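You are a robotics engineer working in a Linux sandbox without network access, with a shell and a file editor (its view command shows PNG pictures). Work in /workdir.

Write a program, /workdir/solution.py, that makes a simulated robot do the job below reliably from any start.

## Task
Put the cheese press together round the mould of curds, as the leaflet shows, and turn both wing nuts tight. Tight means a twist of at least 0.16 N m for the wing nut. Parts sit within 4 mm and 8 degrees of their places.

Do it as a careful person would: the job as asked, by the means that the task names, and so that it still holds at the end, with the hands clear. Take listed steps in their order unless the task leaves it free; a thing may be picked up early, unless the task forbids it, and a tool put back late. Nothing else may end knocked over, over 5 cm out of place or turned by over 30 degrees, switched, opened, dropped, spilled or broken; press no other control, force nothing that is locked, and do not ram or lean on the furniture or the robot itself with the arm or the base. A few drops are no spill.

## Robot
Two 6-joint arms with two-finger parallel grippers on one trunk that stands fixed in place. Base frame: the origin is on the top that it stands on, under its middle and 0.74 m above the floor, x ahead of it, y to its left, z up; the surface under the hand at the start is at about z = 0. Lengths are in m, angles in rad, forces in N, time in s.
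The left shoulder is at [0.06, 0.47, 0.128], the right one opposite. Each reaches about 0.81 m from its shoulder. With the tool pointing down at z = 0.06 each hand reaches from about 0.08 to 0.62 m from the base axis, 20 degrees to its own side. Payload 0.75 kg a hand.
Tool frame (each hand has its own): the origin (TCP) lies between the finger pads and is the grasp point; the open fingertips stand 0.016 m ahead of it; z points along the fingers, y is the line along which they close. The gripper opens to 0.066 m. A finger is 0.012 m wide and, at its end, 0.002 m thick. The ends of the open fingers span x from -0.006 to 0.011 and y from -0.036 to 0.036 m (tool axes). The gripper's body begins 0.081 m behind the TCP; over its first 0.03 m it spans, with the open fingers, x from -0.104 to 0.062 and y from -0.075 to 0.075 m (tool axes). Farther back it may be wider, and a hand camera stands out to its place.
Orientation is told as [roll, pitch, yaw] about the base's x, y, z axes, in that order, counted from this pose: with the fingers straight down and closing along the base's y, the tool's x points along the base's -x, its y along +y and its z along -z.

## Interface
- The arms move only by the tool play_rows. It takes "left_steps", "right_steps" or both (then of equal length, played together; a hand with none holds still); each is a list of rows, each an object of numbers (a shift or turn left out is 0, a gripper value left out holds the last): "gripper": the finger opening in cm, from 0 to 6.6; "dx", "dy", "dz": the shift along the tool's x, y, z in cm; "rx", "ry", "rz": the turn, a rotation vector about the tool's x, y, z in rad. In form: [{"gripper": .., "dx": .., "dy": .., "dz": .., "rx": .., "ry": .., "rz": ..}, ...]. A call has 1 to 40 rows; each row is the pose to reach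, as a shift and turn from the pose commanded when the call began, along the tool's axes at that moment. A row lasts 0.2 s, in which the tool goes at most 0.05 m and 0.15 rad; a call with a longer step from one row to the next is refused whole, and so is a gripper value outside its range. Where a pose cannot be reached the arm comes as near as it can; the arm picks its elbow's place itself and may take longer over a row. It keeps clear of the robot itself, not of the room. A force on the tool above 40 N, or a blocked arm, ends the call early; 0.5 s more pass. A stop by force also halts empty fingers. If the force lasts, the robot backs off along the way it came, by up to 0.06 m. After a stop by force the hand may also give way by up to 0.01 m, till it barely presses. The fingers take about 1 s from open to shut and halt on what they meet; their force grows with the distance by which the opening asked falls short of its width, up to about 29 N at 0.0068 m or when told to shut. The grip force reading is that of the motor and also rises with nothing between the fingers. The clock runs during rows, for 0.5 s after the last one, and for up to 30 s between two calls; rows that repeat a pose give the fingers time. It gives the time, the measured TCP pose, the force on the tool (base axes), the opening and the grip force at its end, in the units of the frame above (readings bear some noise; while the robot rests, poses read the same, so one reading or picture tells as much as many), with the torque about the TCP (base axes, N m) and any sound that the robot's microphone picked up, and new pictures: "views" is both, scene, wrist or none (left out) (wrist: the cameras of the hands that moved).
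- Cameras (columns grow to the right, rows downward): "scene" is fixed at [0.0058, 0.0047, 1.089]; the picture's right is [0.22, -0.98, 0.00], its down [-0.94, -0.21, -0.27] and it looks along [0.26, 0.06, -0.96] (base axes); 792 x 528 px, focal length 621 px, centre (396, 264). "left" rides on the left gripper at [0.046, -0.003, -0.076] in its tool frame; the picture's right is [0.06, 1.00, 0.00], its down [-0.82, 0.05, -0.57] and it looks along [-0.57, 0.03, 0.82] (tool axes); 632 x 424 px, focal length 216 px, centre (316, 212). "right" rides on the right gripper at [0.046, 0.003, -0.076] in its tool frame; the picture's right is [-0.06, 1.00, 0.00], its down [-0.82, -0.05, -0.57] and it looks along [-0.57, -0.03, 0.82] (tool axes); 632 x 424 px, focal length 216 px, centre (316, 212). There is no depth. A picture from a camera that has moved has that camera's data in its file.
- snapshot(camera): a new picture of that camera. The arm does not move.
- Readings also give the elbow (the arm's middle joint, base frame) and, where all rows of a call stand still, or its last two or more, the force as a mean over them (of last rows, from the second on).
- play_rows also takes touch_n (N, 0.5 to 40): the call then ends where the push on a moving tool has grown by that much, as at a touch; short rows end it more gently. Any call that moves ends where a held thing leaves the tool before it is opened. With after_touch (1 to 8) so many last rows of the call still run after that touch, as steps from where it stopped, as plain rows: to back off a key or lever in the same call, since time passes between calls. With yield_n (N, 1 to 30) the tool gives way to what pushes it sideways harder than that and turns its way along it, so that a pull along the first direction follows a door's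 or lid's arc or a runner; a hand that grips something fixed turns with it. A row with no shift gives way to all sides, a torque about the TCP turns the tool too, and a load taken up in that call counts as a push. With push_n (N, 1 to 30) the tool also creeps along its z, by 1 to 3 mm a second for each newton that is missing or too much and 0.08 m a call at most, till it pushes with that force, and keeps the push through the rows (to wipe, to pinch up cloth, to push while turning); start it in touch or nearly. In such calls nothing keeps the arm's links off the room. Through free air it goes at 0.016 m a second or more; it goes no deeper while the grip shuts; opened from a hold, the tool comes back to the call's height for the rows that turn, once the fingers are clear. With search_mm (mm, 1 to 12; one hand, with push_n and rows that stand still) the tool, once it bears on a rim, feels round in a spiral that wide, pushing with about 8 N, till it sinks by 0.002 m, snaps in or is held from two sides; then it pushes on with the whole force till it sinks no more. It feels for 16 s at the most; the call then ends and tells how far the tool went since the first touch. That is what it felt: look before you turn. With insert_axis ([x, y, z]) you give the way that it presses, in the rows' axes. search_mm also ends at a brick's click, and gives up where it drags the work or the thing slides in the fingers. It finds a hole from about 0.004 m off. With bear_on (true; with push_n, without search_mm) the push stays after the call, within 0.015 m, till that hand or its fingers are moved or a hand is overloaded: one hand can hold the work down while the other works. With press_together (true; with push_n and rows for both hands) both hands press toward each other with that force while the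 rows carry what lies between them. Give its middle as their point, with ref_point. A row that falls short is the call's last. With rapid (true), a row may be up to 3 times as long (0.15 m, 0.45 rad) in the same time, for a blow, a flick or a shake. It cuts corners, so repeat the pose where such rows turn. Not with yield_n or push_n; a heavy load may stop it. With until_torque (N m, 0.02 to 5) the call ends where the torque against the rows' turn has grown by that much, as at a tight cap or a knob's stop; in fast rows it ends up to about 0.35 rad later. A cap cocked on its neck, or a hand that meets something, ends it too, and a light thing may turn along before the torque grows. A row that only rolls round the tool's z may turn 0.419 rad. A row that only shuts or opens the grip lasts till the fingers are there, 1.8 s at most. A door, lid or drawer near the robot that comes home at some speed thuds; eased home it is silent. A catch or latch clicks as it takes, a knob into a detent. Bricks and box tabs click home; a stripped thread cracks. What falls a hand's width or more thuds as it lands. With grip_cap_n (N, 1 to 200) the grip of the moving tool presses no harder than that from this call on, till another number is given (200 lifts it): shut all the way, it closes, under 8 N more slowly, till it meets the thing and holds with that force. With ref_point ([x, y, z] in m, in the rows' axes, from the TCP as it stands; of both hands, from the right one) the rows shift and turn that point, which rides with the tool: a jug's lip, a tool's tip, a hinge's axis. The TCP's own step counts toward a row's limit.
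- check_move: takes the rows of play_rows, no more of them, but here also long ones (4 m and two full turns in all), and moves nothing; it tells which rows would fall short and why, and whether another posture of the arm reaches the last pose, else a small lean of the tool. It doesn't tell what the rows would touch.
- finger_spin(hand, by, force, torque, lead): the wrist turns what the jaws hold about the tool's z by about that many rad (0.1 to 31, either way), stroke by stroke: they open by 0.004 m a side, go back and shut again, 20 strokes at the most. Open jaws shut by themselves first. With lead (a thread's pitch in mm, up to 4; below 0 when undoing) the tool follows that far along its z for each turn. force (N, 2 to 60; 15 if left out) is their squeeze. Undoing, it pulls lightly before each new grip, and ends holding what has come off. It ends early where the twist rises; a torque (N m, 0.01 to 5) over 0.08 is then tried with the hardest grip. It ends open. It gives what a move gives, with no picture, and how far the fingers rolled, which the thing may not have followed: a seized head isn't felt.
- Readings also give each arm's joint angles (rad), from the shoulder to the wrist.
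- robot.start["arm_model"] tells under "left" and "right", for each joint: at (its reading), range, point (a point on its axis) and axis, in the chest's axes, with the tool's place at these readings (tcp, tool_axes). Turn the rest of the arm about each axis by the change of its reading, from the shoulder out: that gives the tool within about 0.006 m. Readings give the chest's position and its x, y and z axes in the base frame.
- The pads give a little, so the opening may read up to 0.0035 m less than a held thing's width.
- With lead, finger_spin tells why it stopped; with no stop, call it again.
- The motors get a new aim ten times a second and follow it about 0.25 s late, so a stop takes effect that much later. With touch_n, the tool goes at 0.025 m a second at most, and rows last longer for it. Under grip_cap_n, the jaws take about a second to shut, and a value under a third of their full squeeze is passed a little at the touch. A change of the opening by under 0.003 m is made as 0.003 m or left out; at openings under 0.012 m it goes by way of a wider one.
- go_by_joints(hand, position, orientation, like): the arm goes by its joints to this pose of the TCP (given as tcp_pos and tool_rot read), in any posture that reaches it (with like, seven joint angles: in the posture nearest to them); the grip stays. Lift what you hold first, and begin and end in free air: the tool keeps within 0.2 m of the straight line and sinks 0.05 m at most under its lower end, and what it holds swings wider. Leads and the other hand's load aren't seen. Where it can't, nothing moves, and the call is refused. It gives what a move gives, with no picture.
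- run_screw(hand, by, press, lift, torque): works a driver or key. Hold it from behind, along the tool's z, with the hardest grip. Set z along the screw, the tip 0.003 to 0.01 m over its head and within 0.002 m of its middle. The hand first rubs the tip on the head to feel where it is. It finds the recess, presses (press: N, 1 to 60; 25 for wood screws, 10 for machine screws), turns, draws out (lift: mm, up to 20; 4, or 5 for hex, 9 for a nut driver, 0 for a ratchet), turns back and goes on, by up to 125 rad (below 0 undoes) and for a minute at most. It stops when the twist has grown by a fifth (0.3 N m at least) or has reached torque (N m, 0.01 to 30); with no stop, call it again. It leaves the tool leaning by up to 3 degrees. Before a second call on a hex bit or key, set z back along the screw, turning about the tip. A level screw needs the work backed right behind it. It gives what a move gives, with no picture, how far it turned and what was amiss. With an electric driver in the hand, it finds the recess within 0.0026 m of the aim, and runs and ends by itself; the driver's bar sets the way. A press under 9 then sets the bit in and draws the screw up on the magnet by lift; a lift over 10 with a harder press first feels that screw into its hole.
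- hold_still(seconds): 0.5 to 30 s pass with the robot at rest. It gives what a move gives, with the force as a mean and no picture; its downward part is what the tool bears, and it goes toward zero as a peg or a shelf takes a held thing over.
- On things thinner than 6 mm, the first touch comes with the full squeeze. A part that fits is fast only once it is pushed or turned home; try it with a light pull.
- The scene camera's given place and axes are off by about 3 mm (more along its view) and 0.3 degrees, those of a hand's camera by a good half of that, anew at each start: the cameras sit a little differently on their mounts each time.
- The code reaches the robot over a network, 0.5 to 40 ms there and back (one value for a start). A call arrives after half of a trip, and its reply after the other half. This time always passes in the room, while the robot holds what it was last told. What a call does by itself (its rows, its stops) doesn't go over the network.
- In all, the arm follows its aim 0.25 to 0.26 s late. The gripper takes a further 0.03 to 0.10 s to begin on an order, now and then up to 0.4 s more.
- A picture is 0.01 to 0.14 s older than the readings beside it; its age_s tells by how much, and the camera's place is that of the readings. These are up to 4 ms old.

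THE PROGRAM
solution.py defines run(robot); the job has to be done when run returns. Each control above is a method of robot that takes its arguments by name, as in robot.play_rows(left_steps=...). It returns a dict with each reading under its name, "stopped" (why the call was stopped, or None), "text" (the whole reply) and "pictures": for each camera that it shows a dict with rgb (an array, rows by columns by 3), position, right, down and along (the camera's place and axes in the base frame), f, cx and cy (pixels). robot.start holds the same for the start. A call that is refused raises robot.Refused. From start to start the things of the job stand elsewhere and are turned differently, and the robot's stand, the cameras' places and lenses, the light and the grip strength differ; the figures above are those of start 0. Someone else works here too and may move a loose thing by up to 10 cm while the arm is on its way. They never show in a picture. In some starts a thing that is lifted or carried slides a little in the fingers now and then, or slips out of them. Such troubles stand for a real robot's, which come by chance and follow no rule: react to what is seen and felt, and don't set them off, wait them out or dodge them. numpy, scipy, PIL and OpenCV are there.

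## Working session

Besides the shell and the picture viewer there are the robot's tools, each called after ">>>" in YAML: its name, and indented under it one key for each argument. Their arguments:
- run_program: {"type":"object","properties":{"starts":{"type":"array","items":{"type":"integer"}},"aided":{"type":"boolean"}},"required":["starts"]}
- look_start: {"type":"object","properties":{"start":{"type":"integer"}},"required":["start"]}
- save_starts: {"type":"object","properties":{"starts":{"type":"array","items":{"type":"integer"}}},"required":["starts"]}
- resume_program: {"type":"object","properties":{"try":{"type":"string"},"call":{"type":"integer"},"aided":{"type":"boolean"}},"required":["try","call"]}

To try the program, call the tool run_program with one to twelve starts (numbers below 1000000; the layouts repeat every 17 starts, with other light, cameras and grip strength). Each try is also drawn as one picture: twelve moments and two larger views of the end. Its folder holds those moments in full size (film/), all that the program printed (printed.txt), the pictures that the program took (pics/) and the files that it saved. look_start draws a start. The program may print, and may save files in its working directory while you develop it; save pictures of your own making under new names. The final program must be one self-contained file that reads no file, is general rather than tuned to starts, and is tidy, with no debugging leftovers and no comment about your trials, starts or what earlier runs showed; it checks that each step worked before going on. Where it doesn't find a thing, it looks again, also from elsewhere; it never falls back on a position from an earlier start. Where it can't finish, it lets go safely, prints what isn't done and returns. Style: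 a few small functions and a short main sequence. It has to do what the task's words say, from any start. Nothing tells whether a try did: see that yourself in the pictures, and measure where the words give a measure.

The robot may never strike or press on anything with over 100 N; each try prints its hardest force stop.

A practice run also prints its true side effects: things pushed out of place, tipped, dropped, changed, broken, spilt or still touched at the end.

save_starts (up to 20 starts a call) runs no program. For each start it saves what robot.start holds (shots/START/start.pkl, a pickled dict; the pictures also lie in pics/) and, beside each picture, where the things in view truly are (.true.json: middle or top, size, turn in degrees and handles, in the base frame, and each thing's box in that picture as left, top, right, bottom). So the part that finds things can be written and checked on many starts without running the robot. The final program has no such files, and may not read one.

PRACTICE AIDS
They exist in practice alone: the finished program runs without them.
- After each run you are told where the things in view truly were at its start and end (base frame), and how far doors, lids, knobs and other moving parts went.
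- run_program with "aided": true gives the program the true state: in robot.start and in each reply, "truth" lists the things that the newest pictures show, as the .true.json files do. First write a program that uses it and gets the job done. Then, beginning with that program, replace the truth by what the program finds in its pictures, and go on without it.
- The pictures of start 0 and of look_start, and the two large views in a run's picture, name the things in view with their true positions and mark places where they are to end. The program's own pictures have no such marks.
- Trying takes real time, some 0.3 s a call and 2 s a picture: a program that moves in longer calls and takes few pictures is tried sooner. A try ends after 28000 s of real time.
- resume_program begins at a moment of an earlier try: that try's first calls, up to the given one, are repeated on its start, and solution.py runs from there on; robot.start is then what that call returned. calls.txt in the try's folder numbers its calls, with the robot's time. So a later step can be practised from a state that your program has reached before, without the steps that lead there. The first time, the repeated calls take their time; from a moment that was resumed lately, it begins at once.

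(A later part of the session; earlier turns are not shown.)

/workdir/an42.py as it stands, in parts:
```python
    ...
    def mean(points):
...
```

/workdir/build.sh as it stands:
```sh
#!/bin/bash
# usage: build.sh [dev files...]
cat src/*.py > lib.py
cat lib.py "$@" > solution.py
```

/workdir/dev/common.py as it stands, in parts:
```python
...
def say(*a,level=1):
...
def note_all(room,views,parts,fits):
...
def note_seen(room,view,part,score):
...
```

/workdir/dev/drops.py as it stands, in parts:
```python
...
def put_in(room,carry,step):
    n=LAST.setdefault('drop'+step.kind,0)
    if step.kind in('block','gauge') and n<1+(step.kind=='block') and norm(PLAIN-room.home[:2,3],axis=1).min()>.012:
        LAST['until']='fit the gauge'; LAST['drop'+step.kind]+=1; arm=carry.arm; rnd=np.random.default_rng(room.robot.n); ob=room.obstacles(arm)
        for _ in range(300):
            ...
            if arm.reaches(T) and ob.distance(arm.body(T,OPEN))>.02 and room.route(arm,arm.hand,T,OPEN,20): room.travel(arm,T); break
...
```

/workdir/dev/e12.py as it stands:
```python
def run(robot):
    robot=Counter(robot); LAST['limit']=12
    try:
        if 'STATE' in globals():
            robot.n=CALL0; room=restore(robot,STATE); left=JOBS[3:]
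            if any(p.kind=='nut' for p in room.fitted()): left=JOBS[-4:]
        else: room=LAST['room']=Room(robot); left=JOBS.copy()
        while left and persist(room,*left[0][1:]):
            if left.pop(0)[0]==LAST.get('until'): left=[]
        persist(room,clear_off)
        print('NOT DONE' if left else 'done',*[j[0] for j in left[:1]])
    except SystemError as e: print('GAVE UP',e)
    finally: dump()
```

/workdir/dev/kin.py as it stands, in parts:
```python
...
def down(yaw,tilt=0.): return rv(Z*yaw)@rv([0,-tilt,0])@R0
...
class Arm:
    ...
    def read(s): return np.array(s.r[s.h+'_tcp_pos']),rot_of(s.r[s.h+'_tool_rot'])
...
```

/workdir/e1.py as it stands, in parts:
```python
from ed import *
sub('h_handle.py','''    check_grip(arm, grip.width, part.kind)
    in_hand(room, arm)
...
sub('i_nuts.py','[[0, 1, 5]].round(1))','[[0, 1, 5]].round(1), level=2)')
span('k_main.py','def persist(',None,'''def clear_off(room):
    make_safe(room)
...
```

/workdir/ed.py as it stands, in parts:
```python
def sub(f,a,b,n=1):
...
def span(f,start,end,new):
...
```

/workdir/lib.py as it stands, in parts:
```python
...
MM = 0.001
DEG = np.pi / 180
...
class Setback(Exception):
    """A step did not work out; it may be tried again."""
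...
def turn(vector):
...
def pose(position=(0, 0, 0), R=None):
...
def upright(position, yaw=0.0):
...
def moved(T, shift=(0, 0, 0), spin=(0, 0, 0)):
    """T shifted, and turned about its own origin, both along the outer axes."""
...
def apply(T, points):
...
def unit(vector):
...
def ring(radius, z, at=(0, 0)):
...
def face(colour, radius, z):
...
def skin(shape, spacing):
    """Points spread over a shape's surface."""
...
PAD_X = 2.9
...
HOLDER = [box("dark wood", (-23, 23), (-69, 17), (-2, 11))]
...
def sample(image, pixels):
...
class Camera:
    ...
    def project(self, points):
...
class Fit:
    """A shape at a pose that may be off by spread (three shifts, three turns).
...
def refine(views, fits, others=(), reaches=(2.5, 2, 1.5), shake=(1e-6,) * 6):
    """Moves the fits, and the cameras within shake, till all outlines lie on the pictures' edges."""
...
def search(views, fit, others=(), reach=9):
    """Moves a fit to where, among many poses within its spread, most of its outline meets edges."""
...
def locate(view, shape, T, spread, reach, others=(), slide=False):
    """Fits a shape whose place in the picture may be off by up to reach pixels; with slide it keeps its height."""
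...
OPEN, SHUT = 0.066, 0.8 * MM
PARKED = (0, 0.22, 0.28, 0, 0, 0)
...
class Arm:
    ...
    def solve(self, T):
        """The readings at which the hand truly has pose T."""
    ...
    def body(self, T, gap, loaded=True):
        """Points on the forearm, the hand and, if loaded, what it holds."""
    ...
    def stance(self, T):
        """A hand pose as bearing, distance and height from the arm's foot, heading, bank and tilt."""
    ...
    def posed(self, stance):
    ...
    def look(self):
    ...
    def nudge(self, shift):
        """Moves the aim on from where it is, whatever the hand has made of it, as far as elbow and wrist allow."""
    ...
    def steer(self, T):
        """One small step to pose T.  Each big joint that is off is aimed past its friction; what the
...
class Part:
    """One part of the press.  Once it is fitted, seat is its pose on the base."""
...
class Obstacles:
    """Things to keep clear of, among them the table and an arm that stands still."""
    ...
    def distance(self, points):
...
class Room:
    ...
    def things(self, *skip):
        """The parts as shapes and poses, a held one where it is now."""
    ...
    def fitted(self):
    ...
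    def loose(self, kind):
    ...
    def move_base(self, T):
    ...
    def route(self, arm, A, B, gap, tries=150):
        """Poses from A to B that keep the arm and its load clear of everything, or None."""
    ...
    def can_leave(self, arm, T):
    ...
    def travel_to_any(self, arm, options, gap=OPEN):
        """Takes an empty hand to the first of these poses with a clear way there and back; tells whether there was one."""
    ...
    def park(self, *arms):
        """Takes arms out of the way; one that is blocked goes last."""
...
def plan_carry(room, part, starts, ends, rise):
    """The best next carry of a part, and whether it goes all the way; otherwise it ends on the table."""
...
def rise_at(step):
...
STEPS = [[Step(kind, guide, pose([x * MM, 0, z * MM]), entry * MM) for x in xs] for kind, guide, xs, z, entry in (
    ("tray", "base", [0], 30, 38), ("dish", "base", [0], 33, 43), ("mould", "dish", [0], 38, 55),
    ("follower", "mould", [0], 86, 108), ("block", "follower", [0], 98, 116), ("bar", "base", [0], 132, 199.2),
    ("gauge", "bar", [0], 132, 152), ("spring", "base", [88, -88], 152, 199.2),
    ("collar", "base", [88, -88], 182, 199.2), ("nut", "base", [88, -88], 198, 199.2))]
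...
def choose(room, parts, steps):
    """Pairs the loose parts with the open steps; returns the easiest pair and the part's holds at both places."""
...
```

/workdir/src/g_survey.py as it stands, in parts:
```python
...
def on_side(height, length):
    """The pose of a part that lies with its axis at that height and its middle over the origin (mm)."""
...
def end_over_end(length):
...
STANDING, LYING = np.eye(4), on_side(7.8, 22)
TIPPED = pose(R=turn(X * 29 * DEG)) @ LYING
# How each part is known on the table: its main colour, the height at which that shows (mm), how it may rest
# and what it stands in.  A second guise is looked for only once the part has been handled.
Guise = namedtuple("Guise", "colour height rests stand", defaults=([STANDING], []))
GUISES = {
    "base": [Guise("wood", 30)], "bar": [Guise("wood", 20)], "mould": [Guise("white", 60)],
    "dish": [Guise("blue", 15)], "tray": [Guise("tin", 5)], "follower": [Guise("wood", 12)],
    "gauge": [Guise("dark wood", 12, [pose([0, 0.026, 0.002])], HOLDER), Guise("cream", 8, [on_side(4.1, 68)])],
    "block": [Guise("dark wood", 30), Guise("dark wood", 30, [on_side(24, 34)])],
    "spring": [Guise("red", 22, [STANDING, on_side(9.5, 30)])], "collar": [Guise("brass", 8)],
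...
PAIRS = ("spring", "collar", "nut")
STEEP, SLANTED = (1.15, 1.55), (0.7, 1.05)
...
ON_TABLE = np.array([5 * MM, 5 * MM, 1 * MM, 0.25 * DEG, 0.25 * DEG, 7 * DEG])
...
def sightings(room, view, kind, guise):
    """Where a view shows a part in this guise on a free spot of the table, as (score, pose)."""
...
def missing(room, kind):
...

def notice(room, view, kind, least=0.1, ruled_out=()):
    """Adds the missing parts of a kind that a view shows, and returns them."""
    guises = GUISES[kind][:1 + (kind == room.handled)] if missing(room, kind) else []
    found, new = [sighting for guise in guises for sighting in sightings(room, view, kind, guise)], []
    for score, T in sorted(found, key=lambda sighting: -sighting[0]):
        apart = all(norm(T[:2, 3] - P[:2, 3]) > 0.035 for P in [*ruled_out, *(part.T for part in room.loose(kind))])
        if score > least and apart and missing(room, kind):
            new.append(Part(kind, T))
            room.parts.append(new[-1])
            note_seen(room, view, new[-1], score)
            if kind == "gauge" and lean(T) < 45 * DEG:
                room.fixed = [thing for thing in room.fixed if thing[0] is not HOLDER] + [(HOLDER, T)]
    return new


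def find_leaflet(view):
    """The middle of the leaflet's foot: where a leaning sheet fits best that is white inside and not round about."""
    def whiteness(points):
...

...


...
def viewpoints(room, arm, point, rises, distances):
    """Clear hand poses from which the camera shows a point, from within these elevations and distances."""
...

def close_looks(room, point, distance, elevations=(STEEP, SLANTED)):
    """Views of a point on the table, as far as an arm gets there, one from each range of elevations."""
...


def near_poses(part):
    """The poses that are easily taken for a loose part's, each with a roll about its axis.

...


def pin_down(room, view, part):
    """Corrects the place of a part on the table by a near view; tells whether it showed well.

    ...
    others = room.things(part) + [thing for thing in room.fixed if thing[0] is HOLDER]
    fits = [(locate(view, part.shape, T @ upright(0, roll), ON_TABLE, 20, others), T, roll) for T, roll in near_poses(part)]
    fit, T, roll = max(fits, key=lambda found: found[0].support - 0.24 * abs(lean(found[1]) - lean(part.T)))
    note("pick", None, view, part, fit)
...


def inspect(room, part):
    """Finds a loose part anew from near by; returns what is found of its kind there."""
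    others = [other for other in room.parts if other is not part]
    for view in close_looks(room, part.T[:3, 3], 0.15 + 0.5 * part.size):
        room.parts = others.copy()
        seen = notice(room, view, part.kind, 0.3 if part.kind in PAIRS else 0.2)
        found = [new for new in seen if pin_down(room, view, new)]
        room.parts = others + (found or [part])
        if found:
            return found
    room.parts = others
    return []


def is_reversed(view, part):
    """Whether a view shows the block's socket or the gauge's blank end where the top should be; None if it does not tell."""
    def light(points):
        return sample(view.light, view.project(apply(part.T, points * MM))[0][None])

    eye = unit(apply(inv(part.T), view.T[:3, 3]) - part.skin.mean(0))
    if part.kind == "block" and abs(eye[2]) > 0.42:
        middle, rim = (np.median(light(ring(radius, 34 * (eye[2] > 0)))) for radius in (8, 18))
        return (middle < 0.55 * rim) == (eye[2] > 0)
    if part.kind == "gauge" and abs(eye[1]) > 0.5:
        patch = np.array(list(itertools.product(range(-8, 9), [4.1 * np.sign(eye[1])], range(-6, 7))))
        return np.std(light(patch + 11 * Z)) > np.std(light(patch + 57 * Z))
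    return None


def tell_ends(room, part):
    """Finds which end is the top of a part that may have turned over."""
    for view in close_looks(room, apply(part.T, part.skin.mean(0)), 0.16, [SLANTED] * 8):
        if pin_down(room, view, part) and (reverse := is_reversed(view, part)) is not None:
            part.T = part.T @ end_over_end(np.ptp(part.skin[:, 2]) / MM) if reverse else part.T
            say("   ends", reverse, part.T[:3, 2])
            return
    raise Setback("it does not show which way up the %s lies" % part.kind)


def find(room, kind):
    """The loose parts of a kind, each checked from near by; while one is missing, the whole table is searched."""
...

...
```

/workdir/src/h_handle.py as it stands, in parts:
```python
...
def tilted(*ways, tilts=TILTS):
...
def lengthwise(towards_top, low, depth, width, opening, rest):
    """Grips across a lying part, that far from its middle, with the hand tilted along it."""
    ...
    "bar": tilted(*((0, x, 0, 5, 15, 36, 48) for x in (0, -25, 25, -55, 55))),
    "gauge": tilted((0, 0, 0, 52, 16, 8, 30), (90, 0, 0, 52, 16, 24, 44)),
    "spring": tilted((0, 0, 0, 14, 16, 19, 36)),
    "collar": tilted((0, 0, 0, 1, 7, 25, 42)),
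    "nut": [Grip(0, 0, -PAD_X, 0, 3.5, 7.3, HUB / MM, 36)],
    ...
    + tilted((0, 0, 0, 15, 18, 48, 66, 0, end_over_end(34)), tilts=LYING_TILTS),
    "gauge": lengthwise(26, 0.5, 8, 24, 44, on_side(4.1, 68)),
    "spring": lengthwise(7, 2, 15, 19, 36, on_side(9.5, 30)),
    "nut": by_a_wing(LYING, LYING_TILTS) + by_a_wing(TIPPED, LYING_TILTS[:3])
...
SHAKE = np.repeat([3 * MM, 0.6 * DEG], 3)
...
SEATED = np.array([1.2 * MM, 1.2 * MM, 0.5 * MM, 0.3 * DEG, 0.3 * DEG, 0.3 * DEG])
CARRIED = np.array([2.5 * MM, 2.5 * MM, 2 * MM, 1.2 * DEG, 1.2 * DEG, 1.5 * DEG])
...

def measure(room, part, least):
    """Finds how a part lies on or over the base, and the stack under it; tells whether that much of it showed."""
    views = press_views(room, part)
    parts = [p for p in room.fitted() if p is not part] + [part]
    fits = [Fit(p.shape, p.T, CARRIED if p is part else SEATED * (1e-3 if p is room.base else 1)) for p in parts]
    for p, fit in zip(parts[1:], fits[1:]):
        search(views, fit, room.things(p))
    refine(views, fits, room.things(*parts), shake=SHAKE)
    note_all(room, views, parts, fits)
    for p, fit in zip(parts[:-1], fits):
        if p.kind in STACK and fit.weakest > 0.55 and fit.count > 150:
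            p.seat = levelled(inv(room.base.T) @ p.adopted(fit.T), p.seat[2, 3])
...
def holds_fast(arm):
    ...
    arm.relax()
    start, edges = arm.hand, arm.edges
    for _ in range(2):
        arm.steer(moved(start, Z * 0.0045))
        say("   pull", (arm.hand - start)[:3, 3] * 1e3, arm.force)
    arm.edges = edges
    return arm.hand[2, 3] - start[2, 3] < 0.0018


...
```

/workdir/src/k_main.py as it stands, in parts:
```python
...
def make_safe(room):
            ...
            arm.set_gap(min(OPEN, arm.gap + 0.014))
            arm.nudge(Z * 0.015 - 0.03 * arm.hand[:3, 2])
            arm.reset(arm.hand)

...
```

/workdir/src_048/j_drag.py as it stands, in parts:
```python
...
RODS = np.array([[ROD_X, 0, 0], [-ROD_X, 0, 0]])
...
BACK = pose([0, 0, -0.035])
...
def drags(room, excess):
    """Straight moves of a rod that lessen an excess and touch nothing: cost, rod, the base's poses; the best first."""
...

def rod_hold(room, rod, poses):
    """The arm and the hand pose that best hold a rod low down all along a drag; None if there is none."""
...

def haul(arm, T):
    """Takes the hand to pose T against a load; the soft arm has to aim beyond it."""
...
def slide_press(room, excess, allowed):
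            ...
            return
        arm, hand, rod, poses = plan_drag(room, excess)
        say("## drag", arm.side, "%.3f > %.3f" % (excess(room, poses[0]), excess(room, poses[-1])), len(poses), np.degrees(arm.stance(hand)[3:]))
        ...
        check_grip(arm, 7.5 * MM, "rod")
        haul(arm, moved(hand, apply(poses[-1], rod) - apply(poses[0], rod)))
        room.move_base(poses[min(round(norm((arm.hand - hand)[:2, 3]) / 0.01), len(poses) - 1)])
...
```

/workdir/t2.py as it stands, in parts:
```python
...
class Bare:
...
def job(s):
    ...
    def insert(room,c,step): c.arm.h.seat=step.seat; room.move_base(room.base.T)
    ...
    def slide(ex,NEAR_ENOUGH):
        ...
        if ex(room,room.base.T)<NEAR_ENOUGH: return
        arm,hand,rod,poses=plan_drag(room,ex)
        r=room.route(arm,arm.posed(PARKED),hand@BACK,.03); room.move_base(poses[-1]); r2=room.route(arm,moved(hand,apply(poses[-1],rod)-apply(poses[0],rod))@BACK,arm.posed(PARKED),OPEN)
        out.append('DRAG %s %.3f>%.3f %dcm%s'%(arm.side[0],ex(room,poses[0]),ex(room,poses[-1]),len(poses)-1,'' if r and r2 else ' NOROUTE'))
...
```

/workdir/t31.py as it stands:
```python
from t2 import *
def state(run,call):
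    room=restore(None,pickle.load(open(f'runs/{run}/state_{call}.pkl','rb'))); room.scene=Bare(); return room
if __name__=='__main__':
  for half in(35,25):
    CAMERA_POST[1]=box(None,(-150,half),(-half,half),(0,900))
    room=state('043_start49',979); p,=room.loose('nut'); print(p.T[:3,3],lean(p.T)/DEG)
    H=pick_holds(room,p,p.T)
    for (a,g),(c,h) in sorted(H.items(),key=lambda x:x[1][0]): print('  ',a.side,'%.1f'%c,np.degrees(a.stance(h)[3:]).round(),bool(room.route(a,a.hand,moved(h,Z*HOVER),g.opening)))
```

```bash
cd /workdir && cp -r src src_051 && cat ed.py && python - <<'E'
import sys; sys.path.insert(0,'/workdir')
from ed import *
# drags: a way to the rod and away from it
span('j_drag.py','def rod_hold(','def haul(','''def rod_holds(room, rod, poses):
    """The ways to hold a rod low down all along a drag, as the arm and its hand's first and last pose; the best first."""
    press, options = room.fitted(), []
    start = apply(poses[0], rod) + 0.05 * Z
    around = Obstacles(room.fixed + room.things(*press))
    own = Obstacles([(part.shape, part.seat) for part in press])
    for arm, heading, tilt in itertools.product(room.arms, np.arange(-120, 121, 15) * DEG, np.array([52, 60, 70]) * DEG):
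        hand = arm.posed([*arm.stance(pose(start))[:3], heading, 0, tilt]) @ pose([-PAD_X * MM, 0, -0.007])
        stages = [(moved(hand, apply(T, rod) - apply(poses[0], rod)), T) for T in poses[::4] + poses[-1:]]
        stages = [(H @ BACK, T) for H, T in (stages[0], stages[-1])] + stages
        strain = max(arm.strain(H) for H, _ in stages)
        if strain < np.inf:
            bodies = [(arm.body(H, 0.03), T) for H, T in stages]
            clearance = min(min(around.distance(body) / 2, own.distance(apply(inv(T), body))) for body, T in bodies)
            if clearance > 0.006:
                options.append((strain + 0.02 / clearance, arm, hand, stages[-1][0]))
    return [option[1:] for option in sorted(options, key=lambda option: option[0])]


def can_leave_rod(room, arm, hand, T):
    """Whether a hand on a rod has a clear way back while the base stands at pose T."""
    present = room.base.T
    room.move_base(T)
    clear = room.can_leave(arm, hand @ BACK)
    room.move_base(present)
    return clear


def plan_drag(room, excess):
    """The best drag for which an arm gets to the rod and away again: arm, first and last hand pose, the base's poses."""
    options = ((*hold, poses) for _, rod, poses in drags(room, excess)[:300] for hold in rod_holds(room, rod, poses)[:3])
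    for arm, first, last, poses in itertools.islice(options, 90):
        if can_leave_rod(room, arm, first, poses[0]) and can_leave_rod(room, arm, last, poses[-1]):
            return arm, first, last, poses
    raise Setback("there is no room to slide the press")


''')
sub('j_drag.py','arm, hand, rod, poses = plan_drag(room, excess)','arm, hand, last, poses = plan_drag(room, excess)')
sub('j_drag.py','haul(arm, moved(hand, apply(poses[-1], rod) - apply(poses[0], rod)))','haul(arm, last)')
E
grep -n "def haul" src/j_drag.py; sed -i 's/arm,hand,rod,poses=plan_drag/arm,hand,last,poses=plan_drag/; s/moved(hand,apply(poses\[-1\],rod)-apply(poses\[0\],rod))@BACK/last@BACK/' t2.py
./build.sh dev/common.py dev/e12.py; cat > t44.py <<'E'
from t31 import *
import glob,re
def job(a):
    run,call,ex,lim=a; room=state(run,call); out=[]; t0=time.time(); ex=globals()[ex]; rnd=np.random.default_rng(call)
    for arm in room.arms: arm.q=arm.solve(arm.posed(PARKED)); arm.gap=OPEN
    try:
        for _ in range(5):
            if ex(room,room.base.T)<lim: break
            arm,hand,last,poses=plan_drag(room,ex); r=room.route(arm,arm.hand,hand@BACK,OPEN,400)
            k=max(len(poses)-2,1); end=moved(hand,(last-hand)[:3,3]*k/(len(poses)-1)); room.move_base(poses[k]); r2=room.route(arm,end@BACK,arm.hand,OPEN,400)
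            out.append('%s %.3f>%.3f %dcm h%.0f%s%s'%(arm.side[0],ex(room,poses[0]),ex(room,poses[k]),len(poses)-1,arm.stance(hand)[3]/DEG,'' if r else ' NOIN','' if r2 else ' NOOUT'))
            if len(poses)>12 and ex is out_of_place:
                rod=min(apply(room.base.T,RODS),key=lambda p:norm((p-end[:3,3])[:2])); room.move_base(pose(rod,turn(Z*rnd.choice([-1,1])*8*DEG))@pose(-rod)@room.base.T)
        else: out.append('FAIL loops')
    except Setback as e: out.append('FAIL %s'%e)
    return '%s %d: %s | %.0fs'%(run,call,'; '.join(out),time.time()-t0)
if __name__=='__main__':
    J=[('051_start51',2733,'out_of_place',.037)]
    for f in sorted(glob.glob('runs/0[345][1378]_*/all.txt')):
        if int(f[5:8])<38: continue
        s=open(f).read(); run=f[5:-8]
        if m:=re.search(r'== tighten call (\d+)',s): J.append((run,int(m[1]),'out_of_place',.037))
        if m:=re.findall(r'== collar call (\d+)',s): J.append((run,int(m[-1]),'out_of_reach',.02))
    for r in Pool(2).imap(job,J):
        if ':  |' not in r: print(r,flush=True)
E
time python t44.py
```

```text
def sub(f,a,b,n=1):
    s=open('src/'+f).read(); assert s.count(a)>=1,(f,a); 
    assert n is None or s.count(a)==n,(f,a,s.count(a))
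    open('src/'+f,'w').write(s.replace(a,b))
def span(f,start,end,new):
    s=open('src/'+f).read(); i=s.index(start); j=s.index(end,i) if end else len(s)
    open('src/'+f,'w').write(s[:i]+new+s[j:])
83:def haul(arm, T):
051_start51 2733: l 0.038>0.023 4cm h45 | 7s
038_start1 1721: l 0.176>0.018 17cm h-30 | 1s
038_start1 871: l 0.167>0.007 17cm h-45 | 1s
038_start10 1899: l 0.135>0.027 13cm h-60 | 2s
038_start10 993: l 0.121>0.006 16cm h45 | 7s
038_start17 1978: l 0.144>0.034 12cm h-61 | 1s
038_start17 1053: l 0.124>0.007 16cm h45 | 5s
038_start23 1859: r 0.232>0.043 20cm h-61; l 0.043>0.021 5cm h45 | 11s
038_start23 937: r 0.131>0.060 20cm h-76; r 0.060>0.010 6cm h61 | 15s
038_start3 1818: l 0.085>0.015 8cm h-61 | 1s
038_start3 935: l 0.075>0.008 8cm h-61 | 1s
038_start7 1789: l 0.050>0.010 5cm h-45 | 1s
038_start7 893: l 0.050>0.010 5cm h-45 | 1s
038_start8 1794: r 0.062>0.013 6cm h60 | 1s
038_start8 853: r 0.053>0.007 6cm h75 | 1s
043_start35 1869: l 0.161>0.011 16cm h-15 | 1s
043_start35 968: l 0.168>0.008 17cm h-30 | 1s
043_start36 1849: l 0.039>0.011 4cm h-45 | 1s
043_start36 808: r 0.052>0.008 6cm h61 | 1s
043_start38 1695: r 0.064>0.014 6cm h30 | 1s
043_start38 811: r 0.046>0.002 7cm h45 | 1s
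043_start42 850: r 0.056>0.008 6cm h61 | 1s
043_start43 1753: r 0.181>0.014 18cm h-61 | 2s
043_start43 896: r 0.157>0.008 18cm h-45 | 4s
043_start44 1637: l 0.153>0.019 15cm h46 | 2s
043_start44 781: l 0.121>0.006 16cm h45 | 7s
043_start45 1718: l 0.144>0.025 13cm h-45; r 0.038>0.028 1cm h30 | 2s
043_start45 832: l 0.141>0.010 15cm h-45 | 1s
043_start46 1702: l 0.165>0.023 16cm h46; r 0.046>0.026 3cm h45 | 4s
043_start46 817: l 0.125>0.008 16cm h45 | 5s
043_start49 864: l 0.026>0.003 7cm h-45 | 1s
051_start51 2715: l 0.175>0.015 18cm h46; r 0.039>0.034 3cm h-60 | 16s
051_start51 946: l 0.124>0.008 16cm h45 | 5s
051_start53 1795: r 0.057>0.010 6cm h61 | 1s
051_start53 798: l 0.052>0.006 6cm h-45 | 1s
051_start54 1824: l 0.095>0.016 9cm h-60 | 1s
051_start54 842: l 0.074>0.008 8cm h-61 | 1s
051_start57 2016: r 0.228>0.039 21cm h-61; l 0.039>0.019 5cm h45 | 9s
051_start57 1093: r 0.134>0.063 20cm h-76; r 0.063>0.007 7cm h-61 | 17s
real	1m28.261s
user	2m40.249s
sys	0m0.366s
```

```bash
cd /workdir && python - <<'E'
import sys; sys.path.insert(0,'/workdir')
from ed import *
g='g_survey.py'; h='h_handle.py'
sub(g,'''TIPPED = pose(R=turn(X * 29 * DEG)) @ LYING
''','''TIPPED = pose(R=turn(X * 29 * DEG)) @ LYING
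FLAT, ON_EDGE = on_side(4.1, 68), on_side(12, 68) @ upright(0, np.pi / 2)
''')
sub(g,'Guise("cream", 8, [on_side(4.1, 68)])','Guise("cream", 12, [FLAT, ON_EDGE])')
span(g,'def notice(','def find_leaflet','''def notice(room, view, kind, least=0.1, ruled_out=()):
    """Adds the missing parts of a kind that a view shows, and returns them; a hand's view has to pin them down."""
    guises = GUISES[kind][:1 + (kind == room.handled)] if missing(room, kind) else []
    found, new = [sighting for guise in guises for sighting in sightings(room, view, kind, guise)], []
    for score, T in sorted(found, key=lambda sighting: -sighting[0]):
        apart = all(norm(T[:2, 3] - P[:2, 3]) > 0.035 for P in [*ruled_out, *(part.T for part in room.loose(kind))])
        part = score > least and apart and missing(room, kind) and Part(kind, T)
        if part and (view is room.scene or pin_down(room, view, part)):
            new.append(part)
            room.parts.append(part)
            note_seen(room, view, part, score)
            if kind == "gauge" != room.handled:
                room.fixed = [thing for thing in room.fixed if thing[0] is not HOLDER] + [(HOLDER, T)]
    return new


''')
span(g,'def close_looks(','def near_poses','''def close_looks(room, point, distance, elevations=(STEEP, SLANTED), along=Z):
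    """Views of a point on the table, roughly along a line, one from each range of elevations that an arm gets to."""
    for rises in elevations:
        for arm in sorted(room.arms, key=lambda arm: norm(arm.shoulder - point)):
            room.park(arm.other)
            poses = (T for T in viewpoints(room, arm, point, rises, (distance, distance + 0.06))
                     if abs(unit((T @ arm.mount)[:3, 3] - point) @ along) > 0.55)
            if room.travel_to_any(arm, sorted(itertools.islice(poses, 8), key=arm.strain)):
                yield arm.look()
                break


''')
sub(g,'''    fits = [(locate(view, part.shape, T @ upright(0, roll), ON_TABLE, 20, others), T, roll) for T, roll in near_poses(part)]
''','''    fits = [(locate(view, part.shape, T @ upright(0, roll), ON_TABLE, reach, others), T, roll)
            for T, roll in near_poses(part) for reach in (20, 0)]
''')
span(g,'def inspect(','def find(room','''def inspect(room, part):
    """Finds a loose part anew from near by; returns what is found of its kind there."""
    others = [other for other in room.parts if other is not part]
    for view in close_looks(room, part.T[:3, 3], 0.15 + 0.5 * part.size):
        room.parts = others.copy()
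        if found := notice(room, view, part.kind, 0.3 if part.kind in PAIRS else 0.2):
            return found
        room.parts.append(part)
    room.parts = others
    return []


def is_reversed(view, part):
    """Whether a view shows the block's socket or the gauge's blank end where the top should be."""
    def light(points):
        return sample(view.light, view.project(apply(part.T, points * MM))[0][None])

    eye = apply(inv(part.T), view.T[:3, 3])
    if part.kind == "block":
        middle, rim = (np.median(light(ring(radius, 34 * (eye[2] > 0)))) for radius in (8, 18))
        return (middle < 0.55 * rim) == (eye[2] > 0)
    patch = np.array(list(itertools.product(range(-8, 9), [4.1 * np.sign(eye[1])], range(-6, 7))))
    return np.std(light(patch + 11 * Z)) > np.std(light(patch + 57 * Z))


def tell_ends(room, part):
    """Finds which end is the top of a part that may have turned over, by the block's end or the gauge's face."""
    middle, facing = apply(part.T, part.skin.mean(0)), part.T[:3, 2 if part.kind == "block" else 1]
    for view in close_looks(room, middle, 0.16, [(0.5, 1.0)] * 4, facing):
        if pin_down(room, view, part):
            if is_reversed(view, part):
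                part.T = part.T @ end_over_end(np.ptp(part.skin[:, 2]) / MM)
            say("   ends", part.T[:3, 2])
            return
    raise Setback("it does not show which way up the %s lies" % part.kind)


''')
sub(h,'''    "gauge": tilted((0, 0, 0, 52, 16, 8, 30), (90, 0, 0, 52, 16, 24, 44)),
''','''    "gauge": tilted((0, 0, 0, 52, 16, 8, 30), (90, 0, 0, 52, 16, 24, 44))
    + lengthwise(22, 0.5, 8, 24, 44, FLAT) + lengthwise(22, 8, 16, 8, 30, ON_EDGE),
''')
sub(h,'''    "gauge": lengthwise(26, 0.5, 8, 24, 44, on_side(4.1, 68)),
''','')
sub(h,'''def measure(room, part, least):''','''def carried_fit(room, views, part):
    """The best fit of a part in several views; if the first is its own hand's, that tells little of its distance."""
    ray, others, fits = unit((part.T - views[0].T)[:3, 3]), room.things(part), []
    for farther in (0, -7 * MM, 7 * MM) if any(arm.held is part for arm in room.arms) else (0,):
        fit = Fit(part.shape, moved(part.T, farther * ray), CARRIED)
        search(views, fit, others)
        fits.append(refine(views, [fit], others))
    return max(fits, key=lambda fit: fit.support + 0.04 * (fit is fits[0]))


def measure(room, part, least):''')
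sub(h,'''    parts = [p for p in room.fitted() if p is not part] + [part]
    fits = [Fit(p.shape, p.T, CARRIED if p is part else SEATED * (1e-3 if p is room.base else 1)) for p in parts]
    for p, fit in zip(parts[1:], fits[1:]):
        search(views, fit, room.things(p))
    refine(views, fits, room.things(*parts), shake=SHAKE)
    note_all(room, views, parts, fits)
    for p, fit in zip(parts[:-1], fits):
''','''    parts = [p for p in room.fitted() if p is not part]
    fits = [Fit(p.shape, p.T, SEATED * (1e-3 if p is room.base else 1)) for p in parts] + [carried_fit(room, views, part)]
    for p, fit in zip(parts[1:], fits[1:]):
        search(views, fit, room.things(p))
    refine(views, fits, room.things(*parts, part), shake=SHAKE)
    note_all(room, views, parts + [part], fits)
    for p, fit in zip(parts, fits):
''')
sub(h,'''    start, edges = arm.hand, arm.edges
    for _ in range(2):
        arm.steer(moved(start, Z * 0.0045))
        say("   pull", (arm.hand - start)[:3, 3] * 1e3, arm.force)
    arm.edges = edges
    return arm.hand[2, 3] - start[2, 3] < 0.0018
''','''    start, edges, rises = arm.hand, arm.edges, []
    for _ in range(2):
        arm.steer(moved(start, Z * 4.5 * MM))
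        rises.append(arm.hand[2, 3] - start[2, 3])
        say("   pull", (arm.hand - start)[:3, 3] * 1e3, arm.force)
    arm.edges = edges
    return max(rises) < 3.3 * MM
''')
sub('k_main.py','''            arm.nudge(Z * 0.015 - 0.03 * arm.hand[:3, 2])
''','''            back = -0.03 * arm.hand[:3, 2]
            room_behind = Obstacles(room.fixed, table=False).distance(arm.body(moved(arm.hand, back), OPEN)) > 0.012
            arm.nudge(Z * 0.015 + back * room_behind)
''')
E
grep -n "HOLDER" src/*.py; ./build.sh dev/common.py dev/e12.py
```

```text
src/b_shapes.py:102:HOLDER = [box("dark wood", (-23, 23), (-69, 17), (-2, 11))]
src/g_survey.py:21:    "gauge": [Guise("dark wood", 12, [pose([0, 0.026, 0.002])], HOLDER), Guise("cream", 12, [FLAT, ON_EDGE])],
src/g_survey.py:102:    taken = Obstacles([thing for thing in room.fixed + others if (thing[0], kind) != (HOLDER, "gauge")], table=False)
src/g_survey.py:128:                room.fixed = [thing for thing in room.fixed if thing[0] is not HOLDER] + [(HOLDER, T)]
src/g_survey.py:194:    others = room.things(part) + [thing for thing in room.fixed if thing[0] is HOLDER]
```

```bash
cd /workdir && cat runs/*/printed.txt | grep -o 'the [a-z]* does not lie as it did' | sort | uniq -c; grep -l 'gauge does not lie' runs/*/printed.txt; cat > t45.py <<'E'
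from t31 import *
import glob,re
def job(a):
    run,call,rest,seed=a; room=state(run,call); rnd=np.random.default_rng(seed); t0=time.time()
    for arm in room.arms: arm.q=arm.solve(arm.posed(PARKED)); arm.gap=OPEN
    g,=room.loose('gauge'); ob=Obstacles(room.fixed+room.things(g),table=False)
    while True:
        T=upright([*(g.T[:2,3]+rnd.uniform(-.12,.12,2)),0],rnd.uniform(-3.14,3.14))@globals()[rest]
        if ob.distance(apply(T,g.skin))>.003: break
    g.T=T; out=[]
    try:
        for _ in range(3):
            part,step,starts,ends=choose(room,[g],STEPS[6]); c,direct=plan_carry(room,g,starts,ends,rise_at(step))
            out.append('%s %.1f %s>%s'%(c.arm.side,c.cost,np.degrees(c.arm.stance(c.start)[3:]).round(),np.degrees(c.arm.stance(c.end)[3:]).round()))
            if direct: break
            g.T=c.end@inv(c.start)@g.T
    except Setback as e: out.append('FAIL')
    return '%s %s %s: %s %.0fs'%(run,rest,T[:2,3],'; '.join(out),time.time()-t0)
if __name__=='__main__':
    J=[]
    for f in sorted(glob.glob('runs/051_*/all.txt')):
        if m:=re.findall(r'== bar call (\d+)',open(f).read()): J+=[(f[5:-8],int(m[-1]),r,len(J)+k) for k,r in enumerate(('FLAT','ON_EDGE'))]
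    for r in Pool(2).imap(job,J): print(r,flush=True)
E
time python t45.py
```

```text
      4 the bar does not lie as it did
     10 the block does not lie as it did
      2 the collar does not lie as it did
      2 the dish does not lie as it did
      5 the follower does not lie as it did
      5 the gauge does not lie as it did
      1 the mould does not lie as it did
      3 the nut does not lie as it did
      1 the spring does not lie as it did
      4 the tray does not lie as it did
runs/034_start1/printed.txt
runs/038_start10/printed.txt
runs/043_start49/printed.txt
runs/051_start56/printed.txt
051_start51 FLAT [0.45 0.29]: left 4.7 [-56.  -0.  18.]>[136.  -0. -72.] 0s
051_start51 ON_EDGE [0.44 0.46]: left 5.2 [-43.  -0.  50.]>[-132.   -0.  -40.] 0s
051_start52 FLAT [0.36 0.17]: left 5.5 [-119.   -0.  -18.]>[42. -0. 72.] 0s
051_start52 ON_EDGE [0.44 0.21]: right 5.6 [ 5. -0. 50.]>[-143.   -0.  -40.] 1s
051_start53 FLAT [0.46 0.24]: left 5.2 [103.  -0. -18.]>[67. -0. 72.] 0s
051_start53 ON_EDGE [0.42 0.38]: left 5.4 [117.  -0.  50.]>[156.  -0. -40.] 0s
051_start54 FLAT [0.31 0.46]: left 4.3 [-33.  -0. -35.]>[-30.  -0.  55.] 0s
051_start54 ON_EDGE [0.36 0.42]: left 5.7 [ 16.  -0. -42.]>[62. -0. 48.] 0s
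051_start56 FLAT [0.34 0.51]: left 10.0 [21. -0.  0.]>[-71.  -0.   0.]; left 4.7 [107.  -0. -35.]>[67. -0. 55.] 3s
051_start56 ON_EDGE [0.42 0.35]: left 7.8 [149.  -0.  35.]>[155.  -0. -55.] 0s
051_start57 FLAT [0.48 0.19]: left 5.6 [ 56.  -0. -18.]>[-37.  -0.  72.] 0s
051_start57 ON_EDGE [0.28 0.16]: left 6.1 [-69.  -0.  42.]>[-126.   -0.  -48.] 0s
051_start59 FLAT [0.32 0.37]: left 5.7 [-1. -0.  0.]>[143.  -0. -90.] 0s
051_start59 ON_EDGE [0.41 0.35]: left 5.9 [ 36.  -0. -42.]>[55. -0. 48.] 0s
051_start60 FLAT [0.45 0.26]: left 5.4 [ 10.  -0. -18.]>[-23.  -0.  72.] 0s
051_start60 ON_EDGE [0.48 0.38]: left 10.4 [-127.   -0.    0.]>[ 4. -0.  0.]; right 5.1 [33. -0. 50.]>[144.  -0. -40.] 4s
051_start61 FLAT [0.5  0.43]: left 4.3 [103.  -0. -35.]>[-42.  -0.  55.] 0s
051_start61 ON_EDGE [0.47 0.33]: left 10.7 [135.  -0.   0.]>[-61.  -0.   0.]; left 5.1 [-62.  -0.  50.]>[-130.   -0.  -40.] 3s
051_start63 FLAT [0.41 0.48]: FAIL 7s
051_start63 ON_EDGE [0.42 0.53]: left 10.3 [-1. -0.  0.]>[-61.  -0.   0.]; left 4.9 [-62.  -0.  50.]>[-137.   -0.  -40.] 3s
051_start66 FLAT [0.28 0.5 ]: left 5.5 [-22.  -0.   0.]>[51. -0. 90.] 0s
051_start66 ON_EDGE [0.44 0.4 ]: left 10.3 [-4. -0.  0.]>[43. -0.  0.]; right 5.1 [59. -0. 50.]>[-151.   -0.  -40.] 4s
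real	0m21.483s
user	0m39.826s
sys	0m0.215s
```

```bash
cd /workdir && for r in 034_start1 038_start10 043_start49; do echo == $r; grep -E 'gauge' runs/$r/all.txt | grep -v -E '^== |views' | cut -c1-120 | head -16; done
```

```text
== 034_start1
[0] scene gauge [407. 273.] lean 1 score 0.33 off 3
[0] scene gauge [406. 275.] lean 0 score 0.34 off 1
[13] near gauge [354. 271.] lean 1 score 0.58 off 52
[14] pick gauge: moved [ -5.24 -11.62   0.16  -0.03   0.07  -3.75] sup 0.20/0.08 n 27
.[15] near gauge [403. 272.] lean 0 score 0.63 off 3
.[16] pick gauge: moved [ 0.24 -0.45  0.28 -0.48 -0.25 -0.2 ] sup 0.87/0.68 n 40
[17] near gauge [403. 272.] lean 0 score 0.32 off 4
.[18] pick gauge: moved [-0.09 -0.03  0.27  0.35  0.01  0.22] sup 0.75/0.55 n 44
[89] near gauge [404. 272.] lean 0 score 0.39 off 3
.[90] pick gauge: moved [-0.74 -0.07  0.69 -0.02 -0.3   0.12] sup 0.79/0.73 n 48
## gauge left cost 6.6 pick [30. -0. 78.] put [41.  0. 78.] 
[91] pick gauge: moved [-1.17 -0.58  0.35  0.16  0.23 -0.12] sup 0.75/0.13 n 66
SETBACK call 631 log 92: the gauge does not lie as it did
[92] near gauge [354. 272.] lean 0 score 0.64 off 51
[93] pick gauge: moved [ 0.18  9.52  0.57  0.    0.02 -5.97] sup 0.19/0.05 n 40
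.[94] near gauge [403. 271.] lean 1 score 0.53 off 4
== 038_start10
.[0] scene gauge [409. 375.] lean 0 score 0.57 off 4
.[0] scene gauge [402. 381.] lean 0 score 0.55 off 7
[12] near gauge [401. 377.] lean 0 score 0.38 off 5
.[13] pick gauge: moved [ 2.08  4.48  1.55 -0.09 -0.08  0.02] sup 0.95/0.95 n 43
[78] near gauge [354. 379.] lean 0 score 0.35 off 51
[79] pick gauge: moved [ 1.62 -0.05 -0.25 -0.14  0.09 -0.17] sup 0.05/0.00 n 9
[80] near gauge [402. 380.] lean 0 score 0.34 off 6
.[81] pick gauge: moved [ 0.23  0.76  1.25 -0.27 -0.08 -0.38] sup 1.00/1.00 n 32
[82] near gauge [353. 379.] lean 0 score 0.35 off 52
[83] pick gauge: moved [-1.29 -9.58  5.34 -0.26  0.22  3.54] sup 0.22/0.00 n 18
## gauge left cost 2.8 pick [-72.   0.  22.] put [48.  0. 22.] 
[84] pick gauge: moved [-1.84  1.97 -1.59  0.17 -0.15 -3.31] sup 0.07/0.06 n 56
SETBACK call 605 log 85: the gauge does not lie as it did
[85] near gauge [402. 381.] lean 0 score 0.47 off 6
.[86] pick gauge: moved [ 0.14 -0.16  1.15 -0.11  0.    0.32] sup 1.00/1.00 n 20
[87] near gauge [400. 379.] lean 0 score 0.22 off 6
== 043_start49
.[0] scene gauge [397. 377.] lean 0 score 0.57 off 8
.[0] scene gauge [406. 369.] lean 0 score 0.57 off 6
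[10] near gauge [407. 372.] lean 0 score 0.39 off 3
[11] pick gauge: moved [10.8   3.38  2.37 -0.05 -0.03 -8.92] sup 0.33/0.27 n 37
[12] near gauge [408. 374.] lean 0 score 0.36 off 3
[13] pick gauge: moved [ 1.49  8.98 -0.49  0.17  0.42 -3.31] sup 0.63/0.00 n 47
[73] near gauge [403. 367.] lean 0 score 0.24 off 8
[74] pick gauge: moved [  0.82 -10.02  -1.13  -0.04   0.09  -0.76] sup 0.73/0.00 n 12
## gauge left cost 3.0 pick [-73.   0.  32.] put [-41.   0.  32.] 
[75] pick gauge: moved [ 3.86  3.04 -9.68 -0.02  0.54  0.97] sup 0.42/0.34 n 60
SETBACK call 547 log 76: the gauge does not lie as it did
[76] near gauge [406. 370.] lean 0 score 0.34 off 5
.[77] pick gauge: moved [-0.27  0.29  1.5   0.01  0.66  0.82] sup 0.93/0.88 n 31
## gauge left cost 3.2 pick [16.  0. 32.] put [49.  0. 32.] 
.[78] pick gauge: moved [-0.16  1.3   1.24  0.28  0.42 -0.72] sup 0.95/0.94 n 76
.[79] pick gauge: moved [ 0.69  0.25  0.78  0.5   0.36 -0.47] sup 0.89/0.78 n 81
```

```bash
cd /workdir && sed -i "s/LAST\['limit'\]=12/LAST['limit']=8/; s/n<1+(step.kind=='block')/n<1/" dev/drops.py && ./build.sh dev/common.py dev/drops.py dev/e12.py && python -c "import solution" && (time python t26.py 2>&1 | tail -3)
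```

```text
    raise self._value
KeyError: 'room'
real	0m17.540s
user	0m33.223s
sys	0m0.928s
```

```bash
cd /workdir && cat t26.py | head -30; grep -n "room.scene\b" src/*.py
```

```text
# scene-finding regression over the saved starts
from t2 import *
def job(s):
    st=pickle.load(open(f'shots/{s}/start.pkl','rb')); room=Room(Fake(st)); tr=[(NAMES[t['name']],t) for t in things(s) if t['name'] in NAMES]
    solution.note_seen=lambda room,view,part,score: setattr(part,'score',score)
    view=View(st['pictures']['scene'],None,[t for a in room.arms for t in a.shapes()])
    room.fixed.append((LEAFLET,find_leaflet(view)))
    for kind in GUISES: notice(room,view,kind)
    bad=[];ok=0;g=''
    for p in room.parts:
        c=apply(p.T,[0,0,.011*(p.kind=='nut')]); C=[t for n,t in tr if n==p.kind and norm(np.array(t['centre'][:2])-c[:2])<.022]
        if C: ok+=1
        else: bad.append('%s%.2f'%(p.kind,p.score))
        if p.kind=='gauge': g='%.2f'%p.score
    return s,ok,len(tr),g,bad
if __name__=='__main__':
    R=Pool(2).map(job,range(34))
    print(' | '.join('%d %d/%d g%s %s'%(s,ok,n,g,' '.join(b)) for s,ok,n,g,b in R)); print(sum(r[1] for r in R),sum(r[2] for r in R),sum(len(r[4]) for r in R))
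src/g_survey.py:123:        if part and (view is room.scene or pin_down(room, view, part)):
src/g_survey.py:149:    room.scene = View(picture, room.scene_error @ camera_pose(picture), hands)
src/g_survey.py:150:    return room.scene
src/h_handle.py:126:        table = sample(room.scene.likeness("table"), room.scene.project(patch + [x, y, 0])[0][None])
```

```bash
cd /workdir && sed -i "s/^    view=View(st/    view=room.scene=View(st/" t26.py && python t26.py | tail -1
```

```text
374 472 11
```

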